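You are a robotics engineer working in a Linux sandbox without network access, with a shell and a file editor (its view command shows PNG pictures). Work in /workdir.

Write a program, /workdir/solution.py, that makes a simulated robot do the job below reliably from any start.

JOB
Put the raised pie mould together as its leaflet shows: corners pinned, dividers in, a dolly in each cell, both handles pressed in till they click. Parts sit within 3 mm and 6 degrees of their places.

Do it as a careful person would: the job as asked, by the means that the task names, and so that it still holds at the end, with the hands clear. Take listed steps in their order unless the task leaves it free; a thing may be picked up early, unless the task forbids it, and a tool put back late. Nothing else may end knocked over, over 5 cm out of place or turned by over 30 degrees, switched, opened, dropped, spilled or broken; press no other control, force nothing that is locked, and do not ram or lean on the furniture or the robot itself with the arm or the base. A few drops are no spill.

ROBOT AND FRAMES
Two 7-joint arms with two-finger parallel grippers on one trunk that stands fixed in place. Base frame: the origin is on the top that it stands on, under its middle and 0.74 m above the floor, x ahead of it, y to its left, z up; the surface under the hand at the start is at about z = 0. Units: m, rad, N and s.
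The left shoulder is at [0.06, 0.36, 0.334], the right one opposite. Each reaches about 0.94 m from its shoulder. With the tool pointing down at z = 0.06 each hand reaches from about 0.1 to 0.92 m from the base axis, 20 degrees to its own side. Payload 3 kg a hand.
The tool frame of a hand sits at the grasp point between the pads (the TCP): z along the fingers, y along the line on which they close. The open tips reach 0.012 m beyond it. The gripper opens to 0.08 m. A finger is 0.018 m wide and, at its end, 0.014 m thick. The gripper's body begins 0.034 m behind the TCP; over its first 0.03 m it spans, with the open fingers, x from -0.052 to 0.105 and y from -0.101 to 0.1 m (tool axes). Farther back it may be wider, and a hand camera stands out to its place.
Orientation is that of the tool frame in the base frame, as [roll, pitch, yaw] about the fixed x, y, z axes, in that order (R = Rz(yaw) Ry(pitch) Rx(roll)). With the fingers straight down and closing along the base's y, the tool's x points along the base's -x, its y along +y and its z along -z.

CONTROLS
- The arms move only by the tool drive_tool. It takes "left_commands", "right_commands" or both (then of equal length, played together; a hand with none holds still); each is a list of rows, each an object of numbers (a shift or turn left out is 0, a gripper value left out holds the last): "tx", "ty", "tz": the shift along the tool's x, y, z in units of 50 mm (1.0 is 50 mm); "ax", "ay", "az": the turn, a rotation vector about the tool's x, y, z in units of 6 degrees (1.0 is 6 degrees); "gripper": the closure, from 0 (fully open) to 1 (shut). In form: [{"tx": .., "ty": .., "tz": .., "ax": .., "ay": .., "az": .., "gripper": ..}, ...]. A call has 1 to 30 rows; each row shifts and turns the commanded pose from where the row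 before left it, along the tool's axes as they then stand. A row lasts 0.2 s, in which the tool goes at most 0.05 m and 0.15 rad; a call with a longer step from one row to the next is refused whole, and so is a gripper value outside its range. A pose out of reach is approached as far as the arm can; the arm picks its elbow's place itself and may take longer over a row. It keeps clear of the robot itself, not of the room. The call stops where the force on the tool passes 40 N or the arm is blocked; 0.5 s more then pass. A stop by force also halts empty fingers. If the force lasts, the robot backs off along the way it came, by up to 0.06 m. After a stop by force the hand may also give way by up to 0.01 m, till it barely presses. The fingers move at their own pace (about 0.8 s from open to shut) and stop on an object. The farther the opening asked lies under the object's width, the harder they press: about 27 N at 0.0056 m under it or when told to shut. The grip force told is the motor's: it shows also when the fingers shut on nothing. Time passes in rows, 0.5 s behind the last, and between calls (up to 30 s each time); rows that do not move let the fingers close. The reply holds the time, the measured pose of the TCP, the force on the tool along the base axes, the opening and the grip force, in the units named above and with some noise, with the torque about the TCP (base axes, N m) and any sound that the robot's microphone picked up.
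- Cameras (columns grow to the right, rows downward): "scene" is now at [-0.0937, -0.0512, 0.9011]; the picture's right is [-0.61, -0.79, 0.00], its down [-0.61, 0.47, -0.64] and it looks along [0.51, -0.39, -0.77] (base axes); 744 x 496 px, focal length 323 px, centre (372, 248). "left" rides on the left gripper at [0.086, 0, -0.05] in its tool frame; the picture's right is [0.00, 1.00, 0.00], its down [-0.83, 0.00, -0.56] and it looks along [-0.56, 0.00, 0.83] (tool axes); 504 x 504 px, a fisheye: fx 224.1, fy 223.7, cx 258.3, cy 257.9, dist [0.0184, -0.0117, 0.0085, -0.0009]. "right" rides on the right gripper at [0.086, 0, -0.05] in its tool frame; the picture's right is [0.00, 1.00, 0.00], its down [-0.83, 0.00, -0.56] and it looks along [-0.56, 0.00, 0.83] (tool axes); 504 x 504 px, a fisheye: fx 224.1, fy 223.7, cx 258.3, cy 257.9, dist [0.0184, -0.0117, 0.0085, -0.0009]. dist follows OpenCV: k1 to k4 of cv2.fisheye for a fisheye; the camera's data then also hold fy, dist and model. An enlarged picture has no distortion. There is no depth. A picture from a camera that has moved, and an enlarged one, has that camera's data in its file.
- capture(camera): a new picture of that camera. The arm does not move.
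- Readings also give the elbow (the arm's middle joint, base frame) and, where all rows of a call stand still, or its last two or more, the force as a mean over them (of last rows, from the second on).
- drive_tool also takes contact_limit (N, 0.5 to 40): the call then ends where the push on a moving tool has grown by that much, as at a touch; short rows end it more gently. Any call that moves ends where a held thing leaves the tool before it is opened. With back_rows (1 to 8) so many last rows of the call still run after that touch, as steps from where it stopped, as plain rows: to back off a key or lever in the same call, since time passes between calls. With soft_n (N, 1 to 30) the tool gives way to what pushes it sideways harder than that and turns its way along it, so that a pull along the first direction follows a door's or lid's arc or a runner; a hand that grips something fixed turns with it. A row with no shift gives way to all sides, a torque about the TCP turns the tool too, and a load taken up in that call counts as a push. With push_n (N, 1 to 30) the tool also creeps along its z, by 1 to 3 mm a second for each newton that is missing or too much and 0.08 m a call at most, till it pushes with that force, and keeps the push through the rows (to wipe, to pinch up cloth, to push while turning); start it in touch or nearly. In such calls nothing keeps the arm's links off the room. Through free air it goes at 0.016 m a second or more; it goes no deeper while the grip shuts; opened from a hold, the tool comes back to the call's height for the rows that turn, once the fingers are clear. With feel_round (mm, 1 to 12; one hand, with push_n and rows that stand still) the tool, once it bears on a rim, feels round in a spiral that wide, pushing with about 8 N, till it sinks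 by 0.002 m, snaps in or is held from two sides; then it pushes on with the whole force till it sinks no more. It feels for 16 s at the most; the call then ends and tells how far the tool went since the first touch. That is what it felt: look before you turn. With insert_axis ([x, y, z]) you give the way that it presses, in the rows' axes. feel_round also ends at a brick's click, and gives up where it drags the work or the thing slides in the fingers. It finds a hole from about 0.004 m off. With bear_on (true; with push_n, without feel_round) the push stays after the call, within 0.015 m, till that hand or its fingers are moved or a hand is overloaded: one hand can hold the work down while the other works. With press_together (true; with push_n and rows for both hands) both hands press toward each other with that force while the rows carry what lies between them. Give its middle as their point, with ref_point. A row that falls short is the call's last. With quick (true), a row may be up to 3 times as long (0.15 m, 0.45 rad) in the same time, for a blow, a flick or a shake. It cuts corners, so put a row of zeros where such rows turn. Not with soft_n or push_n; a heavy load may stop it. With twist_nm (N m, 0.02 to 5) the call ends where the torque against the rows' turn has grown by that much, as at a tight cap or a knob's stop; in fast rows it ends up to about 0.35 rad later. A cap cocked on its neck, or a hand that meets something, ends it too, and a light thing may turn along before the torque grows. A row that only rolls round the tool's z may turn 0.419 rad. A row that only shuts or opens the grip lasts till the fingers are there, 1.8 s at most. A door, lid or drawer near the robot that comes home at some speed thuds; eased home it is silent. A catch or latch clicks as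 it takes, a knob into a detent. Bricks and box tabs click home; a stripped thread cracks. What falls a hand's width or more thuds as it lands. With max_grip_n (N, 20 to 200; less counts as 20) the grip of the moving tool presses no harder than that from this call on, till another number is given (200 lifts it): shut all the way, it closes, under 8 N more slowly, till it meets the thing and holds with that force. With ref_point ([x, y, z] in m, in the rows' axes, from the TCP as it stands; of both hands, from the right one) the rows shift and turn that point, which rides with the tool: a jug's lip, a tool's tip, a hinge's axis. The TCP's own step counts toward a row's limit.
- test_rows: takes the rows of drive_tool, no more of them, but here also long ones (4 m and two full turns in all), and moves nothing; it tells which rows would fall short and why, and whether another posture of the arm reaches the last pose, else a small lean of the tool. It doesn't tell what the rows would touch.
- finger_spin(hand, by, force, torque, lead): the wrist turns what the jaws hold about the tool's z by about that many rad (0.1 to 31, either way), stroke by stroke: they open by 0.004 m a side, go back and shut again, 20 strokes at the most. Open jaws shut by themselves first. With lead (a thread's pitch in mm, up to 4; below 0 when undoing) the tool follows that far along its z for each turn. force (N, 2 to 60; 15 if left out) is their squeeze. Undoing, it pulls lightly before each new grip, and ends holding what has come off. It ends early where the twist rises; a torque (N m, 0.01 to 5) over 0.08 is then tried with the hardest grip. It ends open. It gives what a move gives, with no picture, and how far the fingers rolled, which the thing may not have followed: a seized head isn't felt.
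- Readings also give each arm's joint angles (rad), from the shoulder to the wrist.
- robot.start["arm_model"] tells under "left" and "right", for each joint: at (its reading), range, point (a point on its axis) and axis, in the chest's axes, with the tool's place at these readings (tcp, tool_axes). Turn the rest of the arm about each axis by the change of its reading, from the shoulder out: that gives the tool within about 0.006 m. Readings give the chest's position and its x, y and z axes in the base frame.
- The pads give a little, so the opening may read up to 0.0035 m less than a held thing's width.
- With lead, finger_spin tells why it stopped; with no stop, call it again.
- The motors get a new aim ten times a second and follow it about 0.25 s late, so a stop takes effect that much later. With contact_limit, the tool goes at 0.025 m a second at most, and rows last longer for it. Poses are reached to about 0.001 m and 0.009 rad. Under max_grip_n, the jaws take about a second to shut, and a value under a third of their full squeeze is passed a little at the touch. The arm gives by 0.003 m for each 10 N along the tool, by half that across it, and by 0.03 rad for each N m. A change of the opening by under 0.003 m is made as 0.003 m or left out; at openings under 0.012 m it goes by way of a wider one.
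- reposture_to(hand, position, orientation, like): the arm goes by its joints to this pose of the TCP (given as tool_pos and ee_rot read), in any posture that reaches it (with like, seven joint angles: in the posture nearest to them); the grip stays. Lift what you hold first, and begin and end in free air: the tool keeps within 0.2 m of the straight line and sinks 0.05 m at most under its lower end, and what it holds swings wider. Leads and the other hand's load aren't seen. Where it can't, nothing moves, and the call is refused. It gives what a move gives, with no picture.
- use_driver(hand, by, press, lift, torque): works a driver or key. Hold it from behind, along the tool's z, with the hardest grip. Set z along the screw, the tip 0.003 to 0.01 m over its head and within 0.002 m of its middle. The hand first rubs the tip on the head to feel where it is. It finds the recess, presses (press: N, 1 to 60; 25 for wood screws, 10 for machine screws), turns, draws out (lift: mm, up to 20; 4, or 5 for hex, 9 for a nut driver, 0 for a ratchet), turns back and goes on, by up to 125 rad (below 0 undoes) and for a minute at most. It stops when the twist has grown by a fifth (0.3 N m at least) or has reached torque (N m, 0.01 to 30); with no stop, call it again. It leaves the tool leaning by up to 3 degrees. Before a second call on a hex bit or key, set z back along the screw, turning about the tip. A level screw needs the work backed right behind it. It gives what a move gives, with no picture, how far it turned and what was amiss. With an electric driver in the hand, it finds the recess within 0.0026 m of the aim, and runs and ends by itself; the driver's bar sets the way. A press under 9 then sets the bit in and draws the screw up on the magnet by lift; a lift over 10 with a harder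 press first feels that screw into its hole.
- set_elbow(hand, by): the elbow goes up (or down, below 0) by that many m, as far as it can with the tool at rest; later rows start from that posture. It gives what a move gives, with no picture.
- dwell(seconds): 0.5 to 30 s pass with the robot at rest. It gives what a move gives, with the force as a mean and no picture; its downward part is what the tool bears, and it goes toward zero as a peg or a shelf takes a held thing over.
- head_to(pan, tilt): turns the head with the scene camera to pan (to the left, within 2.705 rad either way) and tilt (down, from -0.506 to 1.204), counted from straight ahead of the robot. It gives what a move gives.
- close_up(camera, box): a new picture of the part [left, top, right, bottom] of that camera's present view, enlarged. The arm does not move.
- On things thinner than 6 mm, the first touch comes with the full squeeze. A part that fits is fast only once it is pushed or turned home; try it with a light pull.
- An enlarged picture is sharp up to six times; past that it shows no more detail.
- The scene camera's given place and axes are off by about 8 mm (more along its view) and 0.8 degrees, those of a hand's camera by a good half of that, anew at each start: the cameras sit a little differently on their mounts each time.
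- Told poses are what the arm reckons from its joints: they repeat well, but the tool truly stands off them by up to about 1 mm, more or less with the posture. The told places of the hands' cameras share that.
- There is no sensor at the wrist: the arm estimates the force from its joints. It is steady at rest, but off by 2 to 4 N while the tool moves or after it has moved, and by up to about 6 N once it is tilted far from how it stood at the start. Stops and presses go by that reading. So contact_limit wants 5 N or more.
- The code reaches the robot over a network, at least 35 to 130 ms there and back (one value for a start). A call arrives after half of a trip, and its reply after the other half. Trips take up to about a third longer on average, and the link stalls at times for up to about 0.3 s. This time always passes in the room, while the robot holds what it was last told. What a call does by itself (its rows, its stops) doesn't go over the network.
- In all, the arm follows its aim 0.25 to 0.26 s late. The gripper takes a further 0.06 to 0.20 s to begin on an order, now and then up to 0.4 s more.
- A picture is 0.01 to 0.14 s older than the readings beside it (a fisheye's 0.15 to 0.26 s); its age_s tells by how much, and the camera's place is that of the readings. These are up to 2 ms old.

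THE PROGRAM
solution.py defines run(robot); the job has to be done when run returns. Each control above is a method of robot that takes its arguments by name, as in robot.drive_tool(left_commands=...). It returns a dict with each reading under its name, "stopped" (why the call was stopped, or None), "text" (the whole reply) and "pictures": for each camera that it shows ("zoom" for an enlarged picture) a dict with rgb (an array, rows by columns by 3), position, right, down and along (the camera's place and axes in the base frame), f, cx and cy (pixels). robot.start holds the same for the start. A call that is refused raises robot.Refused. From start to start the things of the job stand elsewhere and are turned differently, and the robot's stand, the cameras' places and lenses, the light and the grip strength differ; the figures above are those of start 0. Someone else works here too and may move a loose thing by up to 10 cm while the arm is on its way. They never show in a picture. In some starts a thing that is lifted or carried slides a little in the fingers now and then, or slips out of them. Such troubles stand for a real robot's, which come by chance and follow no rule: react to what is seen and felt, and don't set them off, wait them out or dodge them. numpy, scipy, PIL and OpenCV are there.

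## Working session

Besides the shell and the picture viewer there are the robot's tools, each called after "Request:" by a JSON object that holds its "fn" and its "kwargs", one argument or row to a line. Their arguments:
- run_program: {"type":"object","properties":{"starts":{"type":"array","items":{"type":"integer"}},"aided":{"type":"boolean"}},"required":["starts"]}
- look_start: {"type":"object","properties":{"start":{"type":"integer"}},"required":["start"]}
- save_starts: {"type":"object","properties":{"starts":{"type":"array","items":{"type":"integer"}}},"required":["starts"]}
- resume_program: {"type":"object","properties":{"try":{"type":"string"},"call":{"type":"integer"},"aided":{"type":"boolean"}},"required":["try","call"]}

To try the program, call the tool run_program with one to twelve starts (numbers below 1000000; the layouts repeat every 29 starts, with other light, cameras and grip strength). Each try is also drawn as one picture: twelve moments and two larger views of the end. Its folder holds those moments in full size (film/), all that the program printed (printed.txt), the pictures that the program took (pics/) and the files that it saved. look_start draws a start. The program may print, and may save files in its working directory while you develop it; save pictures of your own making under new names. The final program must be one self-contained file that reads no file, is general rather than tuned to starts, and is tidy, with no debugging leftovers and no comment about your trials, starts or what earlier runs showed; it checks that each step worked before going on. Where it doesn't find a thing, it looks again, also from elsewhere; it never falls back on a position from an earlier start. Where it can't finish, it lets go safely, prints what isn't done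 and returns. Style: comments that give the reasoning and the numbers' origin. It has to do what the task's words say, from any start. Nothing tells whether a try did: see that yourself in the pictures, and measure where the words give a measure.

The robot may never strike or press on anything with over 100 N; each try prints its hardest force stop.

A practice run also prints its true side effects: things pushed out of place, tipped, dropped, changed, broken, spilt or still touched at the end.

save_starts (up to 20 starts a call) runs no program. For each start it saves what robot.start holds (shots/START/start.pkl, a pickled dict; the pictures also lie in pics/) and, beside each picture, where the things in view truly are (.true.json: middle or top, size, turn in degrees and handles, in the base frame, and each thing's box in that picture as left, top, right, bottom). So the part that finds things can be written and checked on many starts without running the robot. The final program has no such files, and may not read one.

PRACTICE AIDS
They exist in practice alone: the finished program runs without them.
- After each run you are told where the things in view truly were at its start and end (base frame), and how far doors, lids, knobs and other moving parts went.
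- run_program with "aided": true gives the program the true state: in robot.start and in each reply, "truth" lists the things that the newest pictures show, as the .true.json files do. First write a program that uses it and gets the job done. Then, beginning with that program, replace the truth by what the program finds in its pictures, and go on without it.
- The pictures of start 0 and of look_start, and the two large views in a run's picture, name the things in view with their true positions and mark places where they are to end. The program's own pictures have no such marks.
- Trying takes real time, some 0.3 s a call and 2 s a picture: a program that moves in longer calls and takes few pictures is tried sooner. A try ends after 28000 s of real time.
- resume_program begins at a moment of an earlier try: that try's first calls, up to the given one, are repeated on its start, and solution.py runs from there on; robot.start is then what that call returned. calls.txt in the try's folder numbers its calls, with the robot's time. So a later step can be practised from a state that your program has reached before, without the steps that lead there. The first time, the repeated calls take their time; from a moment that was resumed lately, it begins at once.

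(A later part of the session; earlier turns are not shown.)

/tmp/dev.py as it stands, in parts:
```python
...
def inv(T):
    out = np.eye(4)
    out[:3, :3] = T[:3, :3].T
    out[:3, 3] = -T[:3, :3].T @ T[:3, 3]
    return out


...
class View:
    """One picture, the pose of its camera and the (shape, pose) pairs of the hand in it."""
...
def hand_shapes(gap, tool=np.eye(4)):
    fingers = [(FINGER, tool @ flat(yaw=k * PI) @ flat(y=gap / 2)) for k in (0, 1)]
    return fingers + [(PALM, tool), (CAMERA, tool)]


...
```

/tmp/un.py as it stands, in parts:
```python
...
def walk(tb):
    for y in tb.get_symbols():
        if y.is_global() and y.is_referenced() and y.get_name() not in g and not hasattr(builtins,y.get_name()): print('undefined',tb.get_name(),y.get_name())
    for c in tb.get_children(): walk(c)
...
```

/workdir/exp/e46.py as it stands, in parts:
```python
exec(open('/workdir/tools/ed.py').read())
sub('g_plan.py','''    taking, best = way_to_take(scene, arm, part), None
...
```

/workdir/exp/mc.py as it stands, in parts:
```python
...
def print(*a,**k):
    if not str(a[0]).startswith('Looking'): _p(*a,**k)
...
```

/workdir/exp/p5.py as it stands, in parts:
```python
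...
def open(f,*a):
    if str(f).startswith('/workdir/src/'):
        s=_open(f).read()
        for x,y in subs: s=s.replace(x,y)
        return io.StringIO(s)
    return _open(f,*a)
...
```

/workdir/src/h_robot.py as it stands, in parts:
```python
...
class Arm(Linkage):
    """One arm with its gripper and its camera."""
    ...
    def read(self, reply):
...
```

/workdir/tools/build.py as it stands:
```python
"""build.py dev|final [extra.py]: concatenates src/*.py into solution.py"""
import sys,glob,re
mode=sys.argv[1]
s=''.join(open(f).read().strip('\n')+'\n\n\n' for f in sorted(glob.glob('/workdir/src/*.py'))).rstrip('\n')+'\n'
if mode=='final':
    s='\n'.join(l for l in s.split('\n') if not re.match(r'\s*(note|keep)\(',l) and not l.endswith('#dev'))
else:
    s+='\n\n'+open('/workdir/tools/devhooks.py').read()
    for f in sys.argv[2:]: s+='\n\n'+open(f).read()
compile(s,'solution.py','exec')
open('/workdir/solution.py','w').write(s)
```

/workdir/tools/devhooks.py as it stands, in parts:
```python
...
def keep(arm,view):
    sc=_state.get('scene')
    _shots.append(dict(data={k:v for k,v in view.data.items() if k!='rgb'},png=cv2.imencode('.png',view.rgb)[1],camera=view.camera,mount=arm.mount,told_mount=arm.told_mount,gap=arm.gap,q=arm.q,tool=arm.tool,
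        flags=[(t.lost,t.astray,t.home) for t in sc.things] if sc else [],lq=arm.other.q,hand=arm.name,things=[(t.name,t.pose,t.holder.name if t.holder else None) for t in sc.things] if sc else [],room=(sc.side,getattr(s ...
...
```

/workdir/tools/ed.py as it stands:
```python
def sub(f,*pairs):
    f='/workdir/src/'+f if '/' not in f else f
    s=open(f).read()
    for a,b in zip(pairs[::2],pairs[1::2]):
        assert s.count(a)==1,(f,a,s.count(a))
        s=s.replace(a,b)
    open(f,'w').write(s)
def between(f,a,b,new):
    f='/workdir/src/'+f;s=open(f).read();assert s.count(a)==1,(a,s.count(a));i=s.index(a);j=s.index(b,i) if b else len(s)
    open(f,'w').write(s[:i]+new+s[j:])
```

```bash
cd /workdir && sed -n 2040,2500p solution.py
```

```text
def plan_pass(scene, giver, part):
    """The giver's posture, and the other arm's plan to take over the part that it holds."""
    taker, present, best = giver.other, (inv(part.local), part.width), None
    wanted = useful_grips(scene, giver if giver.name == "right" else taker, part)
    options = [(cost + 20, *grip, True)
               for cost, *grip in between_grips(part.kind, present, wanted)]
    if taker.name == "right":
        options += [(*row, False) for row in wanted if passable(*present, *row[1:])]
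    held_out = [(cost, T, q, taker.beside(q, part.width + TAKE_PLAY))
                for cost, T, q in stations(scene, giver, part)[:50]]
    for extra, grip, width, pinch in sorted(options, key=lambda row: row[0])[:30]:
        for cost, T, q, other in held_out:
            if best and best[1].cost < extra + cost + 1:
                break
            room = Room(scene, other, width + TAKE_PLAY, part)
            over, more = descents(room, T @ grip, 0.09, drawn)
            more = more + extra + cost + 0.2 * norm(over - taker.q) + 30 * lever(part, T, grip)
            if more.min(initial=np.inf) < (best[1].cost if best else np.inf):
                best = q, Plan(more.min(), part, grip, width, over[more.argmin()], pinch=pinch)
    return best or (None, None)


# ----------------------------------------------------------------------- arm's drive

def told_camera(picture):
    T = pose(picture["position"])
    u, _, v = np.linalg.svd(np.stack([picture[k] for k in ("right", "down", "along")], 1))
    T[:3, :3] = u @ v
    return T


class Arm(Linkage):
    """One arm with its gripper and its camera."""

    def __init__(self, robot, name):
        super().__init__(name)
        self.robot, self.clicked, self.stop = robot, False, ""
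        self.read(robot.start)
        self.aim = self.tool  # rows count from the pose last commanded, not from the one reached
        self.over = None      # the pose from which the hand last came down
        self.lens = View(robot.start["pictures"][name], None)
        self.told_mount = inv(self.tool) @ told_camera(self.lens.data)
        self.mount, self.calibrated = self.told_mount, False

    @property
    def pose(self):
        """Lets the hand be the holder of a thing."""
        return self.tool

    def read(self, reply):
        position, angles, self.q, self.gap, self.force = (
            np.array(reply[f"{self.name}_{key}"], float)
            for key in ("tool_pos", "ee_rot", "joint angles", "finger_gap", "wrist_force"))
        self.tool = pose(position, Rotation.from_euler("xyz", angles).as_rotvec())
        self.clicked |= bool(re.search("heard:.*(snap|click)", reply["text"]))

    def call(self, control, aim, **arguments):
        """Make one move; True unless something stopped it."""
        reply = control(**arguments)
        self.read(reply)
        self.other.gap = reply[f"{self.other.name}_finger_gap"]
        self.aim = self.tool if reply["stopped"] else aim
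        self.stop = reply["stopped"] or ""
        return not reply["stopped"]

    def drive(self, rows, aim, **options):
        return self.call(self.robot.drive_tool, aim, **{f"{self.name}_commands": rows}, **options)

    def line(self, *poses, step=0.02, tries=3, **options):
        """Go straight from pose to pose, by at most step metres a row; True unless stopped."""
        rows = []
        for before, T in zip((self.aim, *poses), poses):
            change = inv(before) @ T
            shift, turn = change[:3, 3], turn_of(change)
            count = min(int(max(norm(shift) / step, norm(turn) / 0.1)) + 1, 30 // len(poses))
            for i in range(count):
                axes = pose(turn=turn * i / count)[:3, :3]
                row = np.r_[shift @ axes / 0.05, turn / np.radians(6)] / count
                rows.append(dict(zip(("tx", "ty", "tz", "ax", "ay", "az"), row.tolist())))
        if self.drive(rows, poses[-1], **options):
            return True
        # Joints that stick in a slow move count as blocked.  Go on unless a limb is named:
        # what the hand meets is felt as a force.
        stalled = re.search(r"blocked(;| \(hand on)", self.stop) and norm(self.force) < 5
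        if stalled and "contact_limit" in options and tries > 1:
            return self.line(poses[-1], step=step, tries=tries - 1, **options)
        return False

    def feel_in(self, force):
        """Press straight down and feel round by 3 mm for an opening; True if the tool sank in."""
        before = self.tool
        stopped = not self.drive([{"tz": 0.0}] * 2, None, push_n=force, feel_round=3,
                                 insert_axis=(-self.tool[2, :3]).tolist())
        self.aim = self.tool
        if not stopped:  # only a stop makes the commanded pose known again
            self.line(raised(self.aim, -0.012), step=0.002, contact_limit=6)
        return before[2, 3] - self.tool[2, 3] > 0.002

    def open_to(self, gap):
        self.drive([{"gripper": float(np.clip(1 - gap / 0.08, 0, 1))}], self.aim)

    def go(self, q, splits=3):
        """Go to a posture by the joints; False if the arm chose another one for that pose.

        A move that swings too wide or too low for one call is halved.  So is a long one, in
        which another posture than the one asked for could take the arm anywhere, and one that
        the robot refuses, as it does where the way leads through a singular posture.
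        """
        frames = self.chain(np.linspace(self.q, q, 9))
        T, way = frames[-1, 8], frames[:, 8, :3, 3]
        swing = norm(way - np.linspace(way[0], way[-1], 9)).max()
        sag = way[[0, -1], 2].min() - way[:, 2].min()
        free = None
        if swing < 0.17 and sag < 0.035 and norm(q - self.q) < 2.5:  # allowed: 0.2 and 0.05 m
            with contextlib.suppress(self.robot.Refused):
                angles = Rotation.from_matrix(T[:3, :3]).as_euler("xyz")
                free = self.call(self.robot.reposture_to, T, hand=self.name, like=q.tolist(),
                                 position=T[:3, 3].tolist(), orientation=angles.tolist())
        if free is None and splits:
            return self.go((self.q + q) / 2, splits - 1) and self.go(q, splits - 1)
        if free is None:  # so short a piece is as good as straight
            free = self.line(T)
        if "left the tool" in self.stop:
            raise Trouble("a part has slipped out of the fingers")
        if not free:
            self.shunned.append(q)
            raise Trouble("the arm was stopped on its way")
        off = norm(self.balls(self.chain(self.q)) - self.balls(frames[-1])).max()
        return off < 0.03

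    def look(self, at=None):
        """A picture of the hand camera: all of it, or enlarged round the given points."""
        if at is None:
            picture = self.robot.capture(camera=self.name)["pictures"][self.name]
        else:
            uv = self.lens.pixels(apply(inv(self.tool @ self.mount), at))
            # The palm fills the picture from row 430 down.
            low, high = np.clip(uv.min(0) - 15, 40, 350), np.clip(uv.max(0) + 15, 120, (464, 425))
            if max(high - low) > 330:  # an enlargement that wide is coarser than the fisheye
                return self.look()
            reply = self.robot.close_up(camera=self.name, box=np.r_[low, high].round().tolist())
            picture = reply["pictures"]["zoom"]
        camera = told_camera(picture) @ inv(self.told_mount) @ self.mount
        view = View(picture, camera, hand_shapes(self.gap, inv(self.mount))[:3]
                    + hand_shapes(self.other.gap, inv(camera) @ self.other.tool))
        return view

    def calibrate(self):
        """Find where the camera truly sits from its pictures of the hand; True if that worked."""
        views = []
        for gap in (0.08, 0.04):
            self.open_to(gap)
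            views.append((self.look(), draw_hand_edges(self.gap)))
        fingers = apply(self.tool, np.array([(0, -0.03, 0.02), (0, 0.03, -0.03)]))
        views.append((self.look(fingers), views[-1][1]))
        mount = self.told_mount
        for spread in ((5, 5, 8, 8, 8, 8), (1, 1, 2, 8, 8, 8)):  # the task's figures: mm, mrad
            fit = Fit([(view, edges, lambda x: inv(mount @ moved(x)), []) for view, edges in views],
                      np.array(spread) * 0.001)
            mount = mount @ moved(fit.x)
        if fit.support > SURE:
            self.mount, self.calibrated = mount, True
        return self.calibrated


# ------------------------------------------------------------------------------- job

TOUCH = 8       # N; the force reading wanders by up to 4 N in a move
EMPTY = 0.0015  # fingers that shut further hold nothing: the thinnest part has 3 mm
NUDGES = 8      # pushes after which a part counts as out of reach


class Job:
    def __init__(self, robot):
        self.arm, self.left = Arm(robot, "right"), Arm(robot, "left")
        self.arm.other, self.left.other = self.left, self.arm
        self.scene = scene = Scene()
        self.failures = 0  # of the present step
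        self.troubles = Trouble, robot.Refused
        # What is still to be found on the table, each with the kit that stands in it.
        self.unseen = [(Thing("leaflet", LEAFLET), []) for _ in range(2)]
        self.unseen += [(scene.base, []), (scene.rack, IN_RACK), (Thing("tray", TRAY), []),
                        (scene.block, IN_BLOCK)]
        self.unseen += [(Thing(DOLLY.name, DOLLY.shape, kind=DOLLY), []) for _ in range(3)]

    @property
    def held(self):
        return self.scene.load(self.arm)

    @property
    def bar(self):
        """Support below which a thing counts as moved; less once a new search has confirmed it."""
        return max(SURE - 0.06 * self.failures, 0.3)

    # ---- getting about

    def room(self, arm):
        load = self.scene.load(arm)
        return Room(self.scene, arm, arm.gap, load, load and (load.shape, load.local))

    def travel(self, q, arm=None):
        arm = arm or self.arm
        arm.over, room = None, self.room(arm)
        for _ in range(3):
            way = Route(room, arm.q, q).find()
            if not way:
                break
            exact = all(map(arm.go, way))
            there = np.allclose(arm.aim, arm.chain(q)[8])
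            if exact or there and np.isfinite(strain(room, arm.q[None])[0]):
                arm.over = arm.aim
                return self.feel_grip()
        arm.shunned.append(q)
        raise Trouble("the arm does not get into the posture that was planned")

    def visit(self, poses, attempts=3000):
        """Go to the handiest of some poses of the tool; False if the arm finds no way to it."""
        room = self.room(self.arm)
        q = np.vstack([np.zeros((0, 7))] + [self.arm.postures(T) for T in poses])
        if len(q):
            cost = strain(room, q) + 0.2 * norm(q - self.arm.q) + abs(q[:, 2])
            cost[room.for_hand(self.arm.chain(q)[:, 8]) < 0.02] = np.inf
            # A picture is not worth the wide swing that flips the shoulder.
            cost[(abs(q[:, 0]) > 2) | (abs(q[:, 2]) > 1.3)] = np.inf
            best = q[cost.argmin()]
            if np.isfinite(cost.min()) and Route(room, self.arm.q, best).find(attempts):
                self.travel(best)
                return True
        return False

    def approach(self, T):
        """Go down to T: quickly above the tallest things, then feeling the way."""
        arm = self.arm
        quick = backed(T, max(0.108 - self.room(arm).hand.lowest(T[None])[0], 0.004))
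        free = quick[2, 3] > arm.aim[2, 3] - 0.015 or arm.line(quick)
        if not (free and arm.line(T, contact_limit=TOUCH)):
            raise Trouble("the hand met something on its way down")
        if apart(arm.tool, T) > 0.004:
            arm.shunned.append(arm.q)
            raise Trouble("the arm fell short")

    def lower(self, T, point, close):
        """Go down to T so that a point of the tool ends close to its line; False at a touch.

        The joints' friction leaves a miss that hardly changes while the way stays the same.
        So the hand steps aside first, and always arrives from above.
        """
        arm, aim = self.arm, T
        for _ in range(4):
            lag = (apply(arm.aim, point) - apply(arm.tool, point))[:2]
            aim = flat(*0.6 * (lag - (aim - T)[:2, 3])) @ aim
            above = backed(aim, max(apart(arm.aim, aim), 0.006))
            if not arm.line(above, aim, contact_limit=TOUCH):
                return False
            miss = apply(T, point) - apply(arm.tool, point)
            if norm(miss) > 0.005:
                arm.shunned.append(arm.q)
                raise Trouble("the arm fell short")
            if norm(miss[:2]) < close:
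                break
        return True

    def rise(self):
        """Go back up to the height from which the hand came."""
        arm = self.arm
        if arm.over is not None and arm.over[2, 3] > arm.aim[2, 3] + 0.002:
            steep = (backed(arm.aim, 1) - arm.aim)[2, 3]
            if not arm.line(backed(arm.aim, (arm.over - arm.aim)[2, 3] / steep)):
                self.feel_grip()
                raise Trouble("the hand was stopped on its way up")

    # ---- looking

    def overview(self, again):
        """Whole pictures from above the table; the second time from other sides."""
        views = []
        for y in (-0.42, -0.18, 0.08) if not again else (0.0, -0.3, -0.46, -0.7):
            views += self.picture_from_above(y, again)
        return views

    def picture_from_above(self, y, again=False):
        # 0.34 m up the hand is above the leaflets, and the camera sees the table's whole depth.
        poses = [flat(0.42, y, 0.34) @ hand_down(PI, 0.3)]
        if again:
            poses = [flat(x, y, 0.28) @ hand_down(yaw, 0.4)
                     for x in (0.3, 0.38) for yaw in (-PI / 2, 0, PI / 2)]
        ready = self.visit(poses) and (self.arm.calibrated or self.arm.calibrate())
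        return [self.arm.look()] if ready else []

    def survey(self):
        """Find whatever is not known yet, or no longer where it was."""
        scene, views = self.scene, []
        for again in (False, True):
            views += self.overview(again)
            if not views:
                continue
            if scene.side is UNSEEN:
                scene.side = TopView(views).table_side() or UNSEEN
            if scene.side is not UNSEEN and scene.side < -0.73 and not again:
                views += self.picture_from_above(-0.6)
            scene.first_views = scene.first_views or views[:]
            missing = self.find_all(TopView(views, self.held))
            if not missing and scene.side is not UNSEEN:
                return
        raise Trouble(f"the {missing or 'edge of the table'} is not to be seen")

    def find_all(self, top):
        """Bring the scene up to date from a top view; returns the name of what is missing."""
        scene = self.scene
        for thing in scene.present():
            if thing.astray and not thing.holder:
                scene.lose(thing)
            elif not thing.holder:
                fit = scene.measure_on_table(thing, top.nearest(thing.pose))
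                if fit.support > SURE:
                    thing.put(on_table(fit.pose), None)
                elif thing.shape not in (LEAFLET, TRAY) and not scene.find(thing, top, True):
                    if not thing.kind:
                        return thing.name
                    scene.lose(thing)
        while self.unseen:
            thing, kit = self.unseen[0]
            group = [thing] + [Thing(kind.name, kind.shape, T, thing, kind) for kind, T in kit]
            scene.things += group
            if not scene.find(thing, top, False):
                del scene.things[-len(group):]
                if thing.shape not in (LEAFLET, TRAY) or not scene.things:  # not the other kit's
                    return thing.name
            elif thing.shape is LEAFLET:  # its easel stands at the back wall
                scene.back = min(scene.back, thing.corners()[:, 0].max())
            elif thing.shape in (RACK, TRAY):
                scene.left = thing.corners()[:, 1].max() + 0.02
            del self.unseen[0]
        lost = itertools.chain((part for part in scene.things if part.lost), self.knocked_over(top))
        return next((part.name for part in lost if not self.seek(part, top)), None)

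    def knocked_over(self, top):
        """Once something has fallen: yield the parts that no longer stand where they stood."""
        scene = self.scene
        # Once it is pinned, the mould is firm.
        holders = [scene.rack, scene.block] + [scene.base] * bool(scene.loose(PIN))
        for part in scene.present() if any(thing.fell for thing in scene.things) else ():
            fit = functools.partial(scene.measure, part, spread=part.kind and part.kind.play)
            if part.holder in holders and fit(top.nearest(part.pose)).support < LIKELY:
                views = self.look_round(part, part.pose)
                if views and fit(views).support < 0.3:
                    scene.lose(part)
                    yield part

    def look_round(self, part, T):
        """Close pictures of a part at T from three sides, some 25 degrees off the vertical."""
        views, middle, mount = [], apply(T, part.shape.middle()), self.arm.mount
        size = norm(np.ptp(part.shape.corners(), axis=0)) / 2 + 0.025
        self.arm.open_to(0.08)
        for side in np.arange(3) * 2 * PI / 3 + PI:
            for off in 0.1, 0.04:
                eye = flat(*middle[:2], 0.22 + middle[2], side) @ flat(off) @ flat(yaw=-side)
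                poses = [eye @ hand_down(yaw, lean) @ pose(-mount[:3, 3])
                         for yaw in np.arange(12) * PI / 6 for lean in (0.1, 0.4, 0.7)]
                facing = [P for P in poses if unit(apply(inv(P @ mount), middle))[2] > 0.92]
                if self.visit(facing, attempts=300):  # one of three is not worth a winding way
                    views.append(self.arm.look(middle + size * SIDES))
                    break
        return views

    def seek(self, part, top):
        """Find a lost part, however it lies: look closely wherever it seems to be."""
        scene = self.scene
        for guess in itertools.islice(suspects(scene, part, top), 5):
            views = self.look_round(part, guess)
            part.not_at.append(apply(guess, part.shape.middle()))
            if views:
                fit = Hunt(scene, part, views).close_in(guess)
                if fit.support > (LIKELY if len(views) > 1 else SURE):
                    part.put(fit.pose, None)
                    scene.settle(part, scene.right_way_round(part, views))
                    part.not_at.clear()
                    return True
        return False

    def prepare(self):
        """Park the left arm, find the kit and measure where the hand's camera sits."""
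        left = self.left
        if abs(left.q - REST).max() > 0.3:  # draw it in before it swings
            self.travel(np.r_[left.q[0], -0.3, 0, 2.1, 0, 1.3, left.q[6]], left)
            self.travel(REST, left)
        self.survey()

    def locate(self, thing):
        """Measure anew, from above, where a thing is; returns the picture."""
        view = self.arm.look(thing.corners())
        if thing.astray:
            fit = self.scene.measure_freely(thing, [view], [thing.pose], 1)
        else:
            thing.put(on_table(thing.pose), None)
            fit = self.scene.measure_on_table(thing, [view])
            if fit.support < self.bar:  # what stands in it has some play
                fit = self.scene.measure_on_table(thing, [view], alone=True)
        if fit.support < self.bar - 0.1 * thing.astray:
            raise Trouble(f"the {thing.name} is not where it was")
        thing.put(self.scene.rested(thing, fit.pose), thing.holder)
        return view

    def slipped(self):
        """The parts that a hand should hold, but on which its fingers have shut too far."""
        return [part for arm in (self.arm, self.left) for part in self.scene.riders(arm)
                if arm.gap < 0.5 * part.width]

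    def feel_grip(self):
        for part in self.slipped():
            raise Trouble(f"the {part.name} has slipped out of the fingers")

    def see_hold(self, part):
        """Measure from scratch how a part sits in a hand: slid, swung or, if round, spun."""
        hand = part.holder
        view = hand.look(part.corners())
        guesses = [raised(part.pose, -z * MM) for z in (0, 7, 14)]
        guesses += [hand.tool @ pose(turn=swing * Y) @ part.local
                    for swing in (-0.3, -0.15, 0.15, 0.3)]
        spins = [flat(yaw=k * PI / 6) for k in ((0, -1, 1) if part.kind is DOLLY else [0])]
        same = self.scene.measure(part, [view], STEADY)
        fit = self.scene.measure_freely(part, [view], [T @ spin for T in guesses for spin in spins])
        if fit.support > LIKELY and fit.evidence > 1.15 * same.evidence:  # clearly better
            part.put(fit.pose, hand)
            part.taken = part.local
        return view

    def see_grip(self, view):
        """Measure how the held part sits in the fingers: as before, slid or twisted.

        Seen edge-on or half hidden, a part fits the picture in many poses.  So the old pose
        is given up only where its edges are missing and another pose fits clearly better.
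        """
        arm, part = self.arm, self.held
        self.feel_grip()
        part.put(arm.tool @ part.taken, arm)
        pads = flat(*arm.tool[:3, 3], np.arctan2(-arm.tool[0, 1], arm.tool[1, 1]))
        fit = functools.partial(self.scene.measure, part, [view], pivot=pads)
        roll = 14 if part.kind is PIN else 5  # flat pads align all but a pin's short head
        best = fit((1.5, 0.6, 1.2, roll, 10, 6), starts=[np.eye(4)] * 4)
        grasped = part.shape.bounds()[1][2] - fingertip(inv(part.local))[2]  # most it can slide
        slides = [flat(z=z * MM) for z in (13, 7, -6, -10, -13, -16, -20, -26) if -z * MM < grasped]
        others = (fit((1.5, 0.6, 2.2, roll, 12, 6), starts=slides),
                  fit(TWISTED, starts=[np.eye(4)] * 3))
        other = max(others, key=lambda f: f.support)
        if other.support > max(1.13 - best.doubt, SURE):
            best, part.taken = other, inv(arm.tool) @ other.pose
        # From above the camera judges heights to 4 mm only; the slot it stood in tells better.
        part.put(raised(best.pose, (arm.tool @ part.taken - best.pose)[2, 3]), arm)

    # ---- moving a part

    def grasp(self, plan):
        """Shut the fingers on a part; returns where it stood, or None if the plan is stale."""
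        arm, scene, part = self.arm, self.scene, plan.part
        slotted = bool(part.holder) and not part.astray
        arm.open_to(plan.width + TAKE_PLAY)
        self.travel(plan.over_part)
        planned = part.pose
        above = self.locate(part.holder if slotted else part)
        if apart(planned, part.pose) > 0.01 or norm(turn_of(inv(planned) @ part.pose)) > 0.12:
```

```bash
cd /workdir && sed -n 2500,2950p solution.py
```

```text
        if apart(planned, part.pose) > 0.01 or norm(turn_of(inv(planned) @ part.pose)) > 0.12:
            return None

        def grip():  # the pads set upright a part that leans in its slot
            return (part.pose if part.astray else upright(part.pose, plan.grip[2, 3])) @ plan.grip

        self.approach(backed(grip(), 0.028))
        view = arm.look(part.corners())
        fit = (scene.measure(part, [view], part.kind.play) if slotted else
               scene.measure_freely(part, [above, view], [part.pose], 1) if part.astray else
               scene.measure_on_table(part, [above, view]))
        if fit.support < self.bar - 0.15:  # this close, the hand's shadow takes some edges
            part.lost = self.failures > 0  # one poor look is not enough for that
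            raise Trouble(f"the {part.name} is not under the fingers")
        slot = part.local
        stood = scene.rested(part, fit.pose)
        part.put(stood, part.holder)
        T, part.local = grip(), slot if slotted else part.local
        low = plan.pinch and scene.near_ground(fingertip(T))
        if not self.lower(backed(T, 0.004 * low), np.zeros(3), 0.0012):
            raise Trouble(f"the fingers met something at the {part.name}")
        if low:  # a flat part is 3 or 4 mm high: the tips have to touch what it lies on
            arm.line(backed(arm.aim, -0.011), step=0.002, contact_limit=6)
            arm.line(arm.tool)
        part.lost = True  # till the fingers have felt it
        self.shut(arm, plan)
        part.lost = False
        return stood

    def shut(self, arm, plan):
        """The pads give by up to 3.5 mm; a part that is pinched askew turns and gets narrower."""
        arm.open_to(0)
        least = max(plan.width - (0.025 if plan.pinch else 0.0035), EMPTY)
        if not least < arm.gap < plan.width + 0.003:
            raise Trouble(f"the fingers shut to {arm.gap / MM:.1f} mm on the {plan.part.name}")

    def take(self, plan):
        arm, part = self.arm, plan.part
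        stood = self.grasp(plan)
        if stood is None:
            return
        fallen, part.astray = part.astray, plan.pinch
        if plan.pinch:
            part.width = float(arm.gap)
            part.taken = squared(part.kind, inv(arm.tool) @ stood, part.width)
        else:  # the pads draw the part into their middle plane; within that it stays as it stood
            miss = inv(arm.tool) @ stood @ plan.grip
            part.taken = pose(miss[:3, 3] * [1, 0, 1], turn_of(miss) * [0, 1, 0]) @ inv(plan.grip)
            part.width = plan.width
        part.put(arm.tool @ part.taken, arm)
        # The deepest holes, those of the pins in their block, have 26 mm.
        out = way_out(self.room(arm), arm.aim) if fallen else [backed(arm.aim, 0.028)]
        if not arm.line(*out, contact_limit=25):
            self.feel_grip()
            raise Trouble(f"the {part.name} did not come out freely")
        self.rise()
        self.feel_grip()

    def nudge(self, part):
        """Push a fallen part, or what hems it in, with the shut fingers, and see where it ends."""
        arm = self.arm
        part.nudges += 1
        if part.nudges > NUDGES:
            raise Trouble(f"the {part.name} lies where the hand has no grip on it")
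        thing, over, start, end = plan_nudge(self.scene, arm, part)
        arm.open_to(0)
        self.travel(over)
        self.locate(thing)
        self.approach(raised(start, 0.004))
        low = thing is part and self.scene.near_ground(fingertip(start))
        arm.line(raised(start, -0.008 * low), step=0.002, contact_limit=6)
        self.scene.lose(part)
        thing.nudges += thing is not part
        way = (end - start)[:3, 3]
        arm.line(pose(way) @ arm.tool, contact_limit=TOUCH + (2 if thing is part else 8))
        arm.line(pose(-0.004 * unit(way)) @ arm.aim)
        self.rise()
        self.survey()

    def lay_down(self, part):
        """Lay a part on the bare table, with whichever hand and grip holds it."""
        arm = part.holder
        over, T = plan_lay_down(self.scene, arm, part)
        self.travel(over, arm)
        arm.line(backed(T, -0.005), contact_limit=TOUCH)
        self.scene.lose(part)
        arm.open_to(part.width + PUT_PLAY)
        if not arm.line(arm.over, step=0.01):
            raise Trouble("the hand was stopped on its way up")
        self.travel(REST, self.left)

    def leave(self, arm, width):
        """Open a hand that shares a part with the other one, and take it out of the way."""
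        arm.open_to(width + TAKE_PLAY)
        if not (arm.line(drawn(arm.aim, 0.03), step=0.006) and arm.line(drawn(arm.aim, 0.07))):
            raise Trouble("the hands caught on each other")
        self.travel(REST, arm)

    def pass_over(self, part):
        """Pass a part from the hand that holds it to the other one."""
        scene, giver, taker = self.scene, part.holder, part.holder.other
        self.see_hold(part)
        q, plan = plan_pass(scene, giver, part)
        if not plan:
            if not self.failures:  # one look may have misjudged the grip
                raise Trouble(f"the hands have no way to pass the {part.name}")
            self.lay_down(part)
            return self.survey()
        self.travel(REST, taker)
        sighted = taker.calibrated or taker.calibrate()
        taker.open_to(plan.width + TAKE_PLAY)
        self.travel(q, giver)
        self.travel(plan.over_part, taker)
        taker.over = giver.over = None
        planned = part.pose @ plan.grip
        views = [self.see_hold(part)]
        T = part.pose @ plan.grip
        if apart(T, planned) > 0.005 or norm(turn_of(inv(planned) @ T)) > 0.1:
            return
        try:
            for by in 0.045, 0:  # the taker aims by its own camera, which shares its arm's error
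                if sighted:
                    views.append(taker.look(part.corners()))
                    fit = scene.measure(part, views[1:], NEARLY, pivot=T, starts=[np.eye(4)] * 4)
                    T = fit.pose @ plan.grip if fit.support > 0.3 else T
                if not taker.line(drawn(T, by + 0.035), drawn(T, by), contact_limit=TOUCH):
                    raise Trouble(f"the {taker.name} hand met the {part.name} too early")
            grip = inv(scene.right_way_round(part, views)) @ part.pose @ plan.grip
            self.shut(taker, plan)
        except Trouble:
            self.leave(taker, plan.width)
            raise
        width, part.width, part.astray, part.taken = part.width, plan.width, plan.pinch, inv(grip)
        part.put(taker.tool @ part.taken, taker)
        self.leave(giver, width)

    def insert(self, plan):
        """Lower the held part into its place; True if it went all the way."""
        arm, scene, part, holder = self.arm, self.scene, plan.part, plan.holder

        def goal(above):
            return pose_of(holder) @ plan.place @ flat(z=above) @ inv(part.local)

        def height():
            self.feel_grip()
            return (part.pose - pose_of(holder) @ plan.place)[2, 3]

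        def look_down(by):
            view = arm.look(np.vstack([part.corners(), part.corners() - [0, 0, by]]))
            self.see_grip(view)
            return view

        gates = part.kind.gates
        if holder is not scene.base:  # a slot in the wood, or the bare table
            gates = [holder.shape.bounds()[1][2] - plan.place[2, 3] if holder else 0.008]
        look_down(0.015)
        above = self.locate(holder) if holder else None
        self.approach(goal(gates[0] + 0.009))
        view = look_down(height())
        if holder:  # by its own edges: what stands in it has half a millimetre of play
            holder.put(scene.measure(holder, [above, view], STEADY, alone=True).pose, None)
        short = early(part.kind, inv(part.local))

        def sink(force):
            # The hand aims too deep, so that it is the seat that stops it, and slowly at the end.
            levels = [short] if short else np.array([4, 2, 0, -2, -4, -8]) * MM
            steps = [raised(arm.aim, level - height()) for level in levels if level < height()]
            return not steps or arm.line(*steps, contact_limit=force)

        def stuck():
            """On a rim.  A part that only binds deep down is pressed home from the top."""
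            return height() > min(gates[-1] / 2, 0.025)

        def jammed():
            """A divider that misses a groove rides down on the rib, and ends 7 to 12 mm short."""
            dividing = holder is scene.base and part.kind is DIVIDER
            return dividing and height() > 0.004 and self.failures < 2  # in the end it is pressed

        if all(self.lower(goal(gate + 0.003), part.local[:3, 3], 0.0007) for gate in gates):
            sink(TOUCH)
        if holder and stuck():  # a chamfer that meets the rim has to nudge the loose base first
            sink(TOUCH + 4)
        for _ in range(2):      # a pin has two knuckles to find
            if holder and stuck() and arm.feel_in(12):
                sink(TOUCH)
            else:
                break
        clear = raised(arm.aim, 0.015)
        for aside in 3, -3, 1.5, -1.5:  # mm; against a rib the soft arm makes a third of that
            if jammed() and not stuck():
                arm.line(clear, pose(aside * MM * part.pose[:3, 1]) @ clear, step=0.005)
                sink(TOUCH)
        seated = not (stuck() or jammed()) and height() > short - 0.005
        arm.line(arm.tool)
        return seated

    def press(self, done):
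        """Push down by 2 mm (7 N) at a time till done() holds; a catch takes up to 25 N."""
        arm = self.arm
        for _ in range(14):
            if done() or arm.force[2] > 30 or not arm.line(raised(arm.aim, -0.002)):
                break
        arm.line(arm.tool)

    def let_go(self, top, width):
        """Open the fingers and draw their tips a centimetre above the given height."""
        arm = self.arm
        arm.open_to(width + PUT_PLAY)
        if not arm.line(backed(arm.aim, top + 0.012 - fingertip(arm.aim)[2]), step=0.008):
            raise Trouble("the fingers caught on something")

    def put(self, plan):
        arm, scene, part = self.arm, self.scene, plan.part
        in_base = plan.holder is scene.base
        arm.clicked = part.clicked = False
        for _ in range(2):
            self.travel(plan.over_place)
            seated, stop = self.insert(plan), arm.tool[2, 3]
            if in_base and part.kind is HANDLE:  # if it has slid, only the click shows it is in
                self.press(lambda: arm.clicked or stop - arm.tool[2, 3] > part.kind.gates[0])
            if seated or arm.clicked:
                break
            if not arm.line(raised(arm.aim, 0.015), step=0.003, contact_limit=20):
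                self.feel_grip()
                break  # it sticks: the rest is done from the top
            self.rise()
        else:
            raise Trouble(f"the {part.name} does not go into its place")
        short, top = early(part.kind, inv(part.local)), part.corners()[:, 2].max()
        pushed = (part.pose - pose_of(plan.holder) @ plan.place)[:2, 3]
        part.put(pose_of(plan.holder) @ plan.place, plan.holder)
        self.let_go(top, plan.width)
        if in_base:
            if norm(pushed) > 0.002:
                self.locate(scene.base)
            part.home = (self.caught(part) and not short
                         and self.sits(part, [arm.look(part.corners())]))
            if not part.home:
                self.press_on_top(part)
        self.rise()

    def caught(self, part):
        """False for a handle whose catch has not been heard; it may click as the fingers open."""
        part.clicked, self.arm.clicked = part.clicked or self.arm.clicked, False
        return part.clicked or part.kind is not HANDLE

    def sits(self, part, views):
        """Whether the camera sees a part within the task's 3 mm and 6 degrees of its place."""
        fit = self.scene.measure(part, views, part.kind.play)
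        return fit.support > LIKELY and norm(fit.x[:3]) < 0.003 and norm(fit.x[3:]) < np.radians(6)

    def press_on_top(self, part):
        """Press a part home with the shut fingertips, and feel that it stands at its height."""
        arm = self.arm
        arm.open_to(0)
        if arm.gap > EMPTY:
            raise Trouble("there is something between the fingers")
        top = apply(part.pose, part.shape.bounds()[1] * [0, 0, 1])
        T = pose(top - fingertip(arm.aim)) @ arm.aim
        heights = (arm.aim - T)[2, 3], *np.arange(3, -6, -2) * MM  # short rows for a gentle touch
        arm.line(*[raised(T, height) for height in heights], contact_limit=TOUCH)
        stiff = part.kind is not HANDLE and (arm.tool - T)[2, 3] > 0.0015
        if stiff:
            self.press(lambda: (arm.tool - T)[2, 3] < 0.0005)
        elif not self.caught(part):  # one that stands on the rim, or has toppled, would shoot away
            self.press(lambda: arm.clicked or abs((arm.tool - T)[2, 3]) > 0.004)
        down = abs((arm.tool - T)[2, 3]) < 0.003
        if down and stiff and part.kind is DIVIDER:  # under load it may jump out of its grooves
            self.rise()
            down = self.sits(part, self.look_round(part, part.pose) or [arm.look()])
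        if not down:
            self.scene.lose(part)
            raise Trouble(f"the {part.name} does not sit in its place")
        if not self.caught(part):
            raise Trouble("the handle did not click")
        part.home = True

    def press_again(self, part):
        """Go back to a part that stands in its place but is not known to be home."""
        self.arm.open_to(0)
        self.travel(plan_press(self.scene, self.arm, part))
        self.locate(self.scene.base)
        self.press_on_top(part)
        self.rise()

    def tow(self, plan):
        """Drag the base by a part that stands in it."""
        arm, base = self.arm, self.scene.base
        if self.grasp(plan) is None:
            raise Trouble("the base has been moved")
        start, end = on_table(base.pose), inv(base.pose) @ plan.place
        held = inv(start) @ arm.aim
        path = tow_path(start, np.r_[end[:2, 3], 0, yaw_of(end)])
        free = arm.line(*[T @ held for T in path], contact_limit=20)
        arm.line(arm.tool)
        base.put(on_table(arm.tool @ inv(held)), None)
        self.let_go(plan.part.corners()[:, 2].max(), plan.width)
        self.rise()
        self.locate(base)
        if not free:
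            raise Trouble("the base did not slide freely")

    # ---- the whole

    def get_clear(self):
        """Take the hand up after a step that went wrong."""
        arm = self.arm
        arm.line(arm.aim)
        if not self.held:
            arm.open_to(arm.gap + PUT_PLAY)
        for part in self.scene.things:
            if part.lost or part in self.slipped() and part.holder.gap < EMPTY:
                self.scene.lose(part)
        for part in self.slipped():  # it has twisted round, and must not fall from up high
            part.width, part.astray = float(part.holder.gap), True
            self.rise()
            self.lay_down(part)
        self.rise()
        if self.scene.things:
            self.travel(REST, self.left)

    def persist(self, step):
        """Do a step; after trouble look again and repeat it."""
        trouble = None
        for self.failures in range(9):
            try:
                if trouble:
                    print(f"Looking again, because {trouble}.")
                    self.get_clear()
                    self.survey()
                return step()
            except self.troubles as error:
                trouble = error
        raise trouble

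    def make_room(self):
        """Drag the base to where the rest is easier to reach; False if it is best left alone."""
        parts = {part.kind: part for part in self.scene.riders(self.scene.base) if part.home}
        for part in parts.get(LONG, parts.get(SHORT)), parts.get(HANDLE):
            plan = part and plan_tow(self.scene, self.arm, part)
            if plan:
                self.tow(plan)
                return True
        return False

    def work_on(self, kind):
        """Do the next thing that the parts of a kind need."""
        arm, scene = self.arm, self.scene
        for part in scene.riders(scene.base):
            if not part.home:
                self.press_again(part)
        in_vain = self.failures in (3, 6)  # time to change how a fallen part lies
        for part in scene.riders(self.left) + scene.riders(arm):
            if part.astray and in_vain:
                self.lay_down(part)
                return self.survey()
            if part.astray:
                return self.pass_over(part)
            self.see_hold(part)
        parts = sorted(scene.loose(kind), key=lambda part: -part.pose[1, 3])  # by the wall last
        parts = scene.riders(arm) or parts
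        fallen = [part for part in parts if part.astray]
        if fallen:
            plan = None if in_vain else self.plan_rescue(fallen[0])
        else:
            plan = plan_move(scene, arm, parts)
        if plan:
            if not self.held:
                self.take(plan)
            if self.held and not plan.pinch:
                self.put(plan)
                if plan.part.fell:  # picking it up may have disturbed its neighbours
                    self.survey()
        elif fallen:
            self.nudge(fallen[0])
        elif self.held:  # with a free hand the base can be dragged, or another grip be taken
            plan = plan_aside(scene, arm, self.held)
            self.put(plan) if plan else self.pass_over(self.held)
        elif parts and not self.make_room():
            if parts[0].holder or parts[0].nudges > NUDGES or self.failures < 2:
                raise Trouble(f"the hand has no way to move a {kind.name}")
            parts[0].astray = True  # hemmed in on the table: get it out as if it had fallen

    def plan_rescue(self, part):
        """What to take when a part has fallen; None if that part had better be pushed first."""
        arm, scene = self.arm, self.scene
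        standing = tilt_of(part.pose) < 0.5
        plan = standing and plan_move(scene, arm, [part]) or plan_pick(scene, arm, part)
        # Above a cost of 7 a pinch is both shallow and askew: it is tried once pushes did no good.
        if plan and (not plan.pinch or plan.cost < 7 + 2 * part.nudges):
            return plan
        # Its fellows may be in the way; they go first, unless it lies in theirs.
        base, plan = Boxes.of([(BASE, scene.base.pose)]), None
        if base.to_points(apply(part.pose, part.shape.points) * (X + Y)).min() > 0.02:
            fellows = [other for other in scene.loose(part.kind) if not other.astray]
            plan = plan_move(scene, arm, fellows)
        for dolly in scene.loose(DOLLY):  # one that hems it in is set aside
            if not (plan or dolly.astray) and apart(dolly.pose, part.pose) < 0.18:
                later, twin = scene.imagine()
                later.lose(twin[dolly])
                if outlook(later, arm, twin[part]) < 4:
                    plan = plan_aside(scene, arm, dolly, part.pose)
        return plan

    def undone(self):
        """The parts that are not home yet, in the leaflet's order."""
        return [part for kind in ORDER for part in self.scene.things
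                if part.kind is kind and not part.home]

    def assemble(self):
        self.persist(self.prepare)
        towing = [SHORT, LONG, HANDLE]  # the first of each pair gives the hand a grip on the base
        for _ in range(70):  # fifteen parts, a few of them moved twice, and ample to spare
            if not self.undone():
                return
            kind = self.undone()[0].kind
            one_waits = [part.astray for part in self.scene.loose(kind)] == [False]
            if kind in towing and one_waits and not self.held:
                towing.remove(kind)
                self.persist(self.make_room)
            self.persist(functools.partial(self.work_on, kind))
        raise Trouble("the work does not get on")

    def withdraw(self):
        """Set down what the hand still holds, and take the hand well above the work."""
        with contextlib.suppress(*self.troubles):
            self.get_clear()
            part = self.held
            plan = part and not part.astray and plan_aside(self.scene, self.arm, part)
            if plan:
                self.put(plan)
        with contextlib.suppress(*self.troubles):
            for part in self.scene.riders(self.arm) + self.scene.riders(self.left):
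                self.lay_down(part)
        with contextlib.suppress(*self.troubles):
            self.picture_from_above(-0.3)


def run(robot):
    job = Job(robot)
    try:
        job.assemble()
        print("The mould is together: every part is in its place and both handles have clicked.")
    except job.troubles as trouble:
        left = collections.Counter(part.name for part in job.undone())
        names = ", ".join(f"{count} x {name}" for name, count in left.items())
        print(f"Not finished, because {trouble}. Not in place: {names or 'all parts'}.")
    job.withdraw()
```

```bash
cd /workdir && grep -n -B4 -A2 "keep(" src/*.py | head -40; cat /tmp/mc_a.txt; pgrep -af mc.py; head -5 exp/p4.py
```

```text
src/h_robot.py-127-            picture = reply["pictures"]["zoom"]
src/h_robot.py-128-        camera = told_camera(picture) @ inv(self.told_mount) @ self.mount
src/h_robot.py-129-        view = View(picture, camera, hand_shapes(self.gap, inv(self.mount))[:3]
src/h_robot.py-130-                    + hand_shapes(self.other.gap, inv(camera) @ self.other.tool))
src/h_robot.py:131:        keep(self, view)
src/h_robot.py-132-        return view
src/h_robot.py-133-
10845 timeout 500 python -u exp/mc.py 0 4
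exec(open('/workdir/tools/dev.py').read())
note=lambda *a:None
NAMES={'short mould wall':SHORT,'long mould wall':LONG,'corner pin':PIN,'copper divider':DIVIDER,'pie dolly':DOLLY,'mould handle':HANDLE}
def true_scene(s):
    sc=Scene();L,sc.side=pickle.load(open('/workdir/exp/rooms.pkl','rb'))[s];sc.back=.72
```

```bash
cd /workdir && cat tools/devhooks.py; cat tools/dev.py | head -20; sleep 120; cat /tmp/mc_a.txt
```

```text
import pickle,time,traceback
np.set_printoptions(precision=3,suppress=True,linewidth=250)
_log=[];_shots=[];_state={}
def note(*a):
    with open('log.txt','a') as f: print('[%d]'%len(_shots),*a,file=f)
def keep(arm,view):
    sc=_state.get('scene')
    _shots.append(dict(data={k:v for k,v in view.data.items() if k!='rgb'},png=cv2.imencode('.png',view.rgb)[1],camera=view.camera,mount=arm.mount,told_mount=arm.told_mount,gap=arm.gap,q=arm.q,tool=arm.tool,
        flags=[(t.lost,t.astray,t.home) for t in sc.things] if sc else [],lq=arm.other.q,hand=arm.name,things=[(t.name,t.pose,t.holder.name if t.holder else None) for t in sc.things] if sc else [],room=(sc.side,getattr(sc,'back',None),getattr(sc,'left',None)) if sc else None))
def hook(*a): pass
def save():
    for k in range(0,min(len(_shots),360),60): pickle.dump(_shots[k:k+60],open('shots%s.pkl'%(k//60 or ''),'wb'))
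if 'run' in globals():
    _run=run
    def run(robot):
        t=time.process_time()
        try: _run(robot)
        except Exception: print(traceback.format_exc()[-150:]);note(traceback.format_exc())
        note('cpu',time.process_time()-t);save()
if 'Arm' in globals():
    _call=Arm.call
    def _logged(self,control,aim,**k):
        q0,t0,c0=self.q,_state.get('time',0),time.process_time()
        try: return _call(self,control,aim,**k)
        finally:
            if 'like' in k:
                with open('moves.txt','a') as f: print(len(_shots),self.name,'%.2f %.2f %.2f'%(t0,_state['time']-t0,c0-_state.get('cpu',0)),*np.r_[q0,k['like'],self.q].round(3),file=f)
            _state['cpu']=time.process_time()
    Arm.call=_logged
import pickle,sys,time
import glob
note=print
for f in sorted(glob.glob('/workdir/src/*.py')): exec(compile(open(f).read(),f,'exec'))
np.set_printoptions(precision=3,suppress=True,linewidth=200)
def told(p):
    T=np.eye(4);R=np.stack([p['right'],p['down'],p['along']],1);u,_,v=np.linalg.svd(R);T[:3,:3]=u@v;T[:3,3]=p['position'];return T
def tool(r,h):
    T=np.eye(4);T[:3,:3]=Rotation.from_euler('xyz',r[h+'_ee_rot']).as_matrix();T[:3,3]=r[h+'_tool_pos'];return T
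def six(x): return pose(x[:3],x[3:6])
def draw(view,items,sc=2,txt=''):
    im=cv2.resize((255*(view.rgb/255.)**.75).astype(np.uint8),None,fx=sc,fy=sc,interpolation=cv2.INTER_CUBIC)
    for k,(shape,T,scr) in enumerate(items):
        for u in seen_edges(view,shape,T,scr)[1]:
            x,y=np.rint((u+.5)*sc-.5).astype(int); im[y,x]=[(0,255,0),(255,0,255),(0,255,255),(255,255,0)][k%4]
    cv2.putText(im,txt,(3,14),0,.45,(255,255,0))
    return im
def sheet(ims,cols,f='/workdir/view/a.png'):
    h=max(i.shape[0] for i in ims);w=max(i.shape[1] for i in ims)
    ims=[np.pad(i,((0,h-i.shape[0]),(0,w-i.shape[1]),(0,0))) for i in ims]
0  50s
1  ha9 81s
```

```bash
cd /workdir && python - <<'E'
exec(open('tools/ed.py').read())
sub('h_robot.py',"""        view = View(picture, camera, hand_shapes(self.gap, inv(self.mount))[:3]
                    + hand_shapes(self.other.gap, inv(camera) @ self.other.tool))
        keep(self, view)
        return view
""","""        return View(picture, camera, hand_shapes(self.gap, inv(self.mount))[:3]
                    + hand_shapes(self.other.gap, inv(camera) @ self.other.tool))
""")
open('tools/devhooks.py','a').write("""    _look=Arm.look
    def _kept(self,at=None):
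        v=_look(self,at)
        if not getattr(v,'_kept',0): v._kept=1;keep(self,v)
        return v
    Arm.look=_kept
""")
E
grep -n "note(\|#dev" src/*.py | cut -c1-170 | head -70; sleep 100; cat /tmp/mc_a.txt
```

```text
src/e_scene.py:120:        note('side', self.YS[score.argmax()].round(3), score.max().round(2))
src/e_scene.py:299:        note('   fit', thing.name, 'held' * (type(thing.holder).__name__ == 'Arm') + 'alone' * alone, (np.r_[(inv(pivot) @ fit.pose @ inv(thing.pose) @
src/e_scene.py:324:        note('RIBS', [[(round(f.evidence), f.count) for f in row] for row in fits])
src/e_scene.py:356:            note('      score %.2f' % score)
src/e_scene.py:361:        note('find', thing.name, best[0], thing.pose[:2, 3], np.degrees(yaw_of(thing.pose)))
src/e_stray.py:162:        note('   hunt', self.part.name, score[kept].round(2), middles[kept[0]])
src/g_plan.py:237:    note('tow', least, best and (inv(base.pose) @ best.place)[:2, 3], best and yaw_of(inv(base.pose) @ best.place))
src/g_plan.py:322:                note('route', attempt)
src/g_rescue.py:211:                note('      nudge', thing.name, cost, (P - thing.pose)[:2, 3], yaw_of(P @ inv(thing.pose)))
src/h_robot.py:34:        note('HEARD', re.search("heard:.*", reply["text"])[0], reply['time']) if 'heard:' in reply['text'] else 0
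src/h_robot.py:35:        _state['time'] = reply['time']  #dev
src/h_robot.py:42:        note('   stop at', (inv(aim) @ self.tool)[:3, 3] * 1000) if aim is not None and 'blocked' in (reply['stopped'] or '') else 0
src/h_robot.py:45:        note('FEEL', re.sub('(left|right)_.*|chest.*|head.*', '', reply['text']).replace('\n', ' '), self.force) if 'push_n' in arguments else 0
src/h_robot.py:46:        note('STOP', reply['stopped'][:150], self.force, self.gap) if reply['stopped'] and 'as was asked' not in reply['stopped'] else 0
src/h_robot.py:102:            note('refused', self.q, q) if free is None else 0
src/h_robot.py:113:        note('off posture', self.q - q, off) if off > .015 else 0
src/h_robot.py:145:            note('calibrate', (fit.x * 1000).round(1), fit.support)
src/i_job.py:13:        _state['scene'] = self.scene  #dev
src/i_job.py:92:            note('      miss', (miss * 1000).round(1), 'lag', (lag * 1000).round(1), (turn_of(inv(T) @ arm.tool) * 1000).round(), arm.force)
src/i_job.py:184:                    note('KNOCKED', part.name)
src/i_job.py:212:                note('SEEK', part.name, apply(fit.pose, part.shape.middle()), fit.pose[2, :3], fit.support, fit.evidence)
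src/i_job.py:262:        note('HOLD', part.name, (inv(hand.tool) @ fit.pose - part.local)[:3] @ np.r_[part.shape.middle(), 1] * 1000, turn_of(inv(hand.tool) @ fit.pose @ 
src/i_job.py:288:            note('   SLID', others.index(other))
src/i_job.py:303:            note('STALE')
src/i_job.py:327:            note('   pinch', (arm.tool - T)[:3, 3] * 1000, arm.force)
src/i_job.py:336:        note('   gap', arm.gap, arm.force)
src/i_job.py:357:        note('   out', [(P - arm.aim)[:3, 3] for P in out[:2]]) if fallen else 0
src/i_job.py:371:        note('NUDGE', thing.name, fingertip(start), (end - start)[:2, 3], start[:3, 2])
src/i_job.py:390:        note('LAY DOWN', part.name, T[:3, 3])
src/i_job.py:416:        note('PASS', taker.name, plan.cost, plan.width, plan.grip[:3, 3], plan.grip[:3, 2], plan.pinch)
src/i_job.py:427:            note('STALE')
src/i_job.py:434:                    note('   taker sees', (inv(T) @ fit.pose @ plan.grip)[:3, 3] * 1000, fit.support)
src/i_job.py:482:            note('   binds', height() * 1000, arm.force) if height() > short + 0.004 else 0
src/i_job.py:504:                note('   ASIDE', aside, height() * 1000, arm.force)
src/i_job.py:505:        note('   seat', (inv(pose_of(holder) @ plan.place) @ part.pose)[:3, 3] * 1000, arm.force)
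src/i_job.py:516:            note('   press', arm.tool[2, 3], arm.force, arm.clicked)
src/i_job.py:581:        note('   patted', (arm.tool - T)[2, 3], arm.force)
src/i_job.py:610:        note('   towed', arm.force, arm.gap, arm.tool[:3, 3] - arm.aim[:3, 3])
src/i_job.py:645:                    note('TROUBLE', trouble)
src/i_job.py:685:            note('PICK', plan.cost, plan.width, plan.grip[:3, 3], plan.grip[:3, 2]) if plan.pinch else note('MOVE', kind.name, plan.holder and plan.holde
src/i_job.py:766:        note('GAVE UP', trouble)
0  50s
1  ha9 81s
2  R3 64s
3  ha14 36s
```

```bash
cd /workdir && python tools/build.py final && grep -n -i "start [0-9]\|trial\|earlier run\|tried\|debug\|todo\|layout\|practice\|truth\|open(" solution.py | head -20; python -m pyflakes solution.py 2>&1 | head; python - <<'E'
import ast
t=ast.parse(open('/workdir/solution.py').read())
for f in ast.walk(t):
    if isinstance(f,ast.FunctionDef):
        st={n.id for n in ast.walk(f) if isinstance(n,ast.Name) and isinstance(n.ctx,ast.Store)}
        ld={n.id for n in ast.walk(f) if isinstance(n,ast.Name) and isinstance(n.ctx,ast.Load)}
        u=(st|{a.arg for a in f.args.args})-ld-{'_','self'}
        if u: print(f.name,u)
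E
```

```text
2887:        # Above a cost of 7 a pinch is both shallow and askew: it is tried once pushes did no good.
python3.13: No module named pyflakes
```

```bash
cd /workdir && rm -rf bak/src_064 && cp -r src bak/src_064 && cp solution.py bak/solution_064.py && md5sum solution.py
```

```text
3172a4ae3fb5b045d9a99255a0d9dcad  solution.py
```

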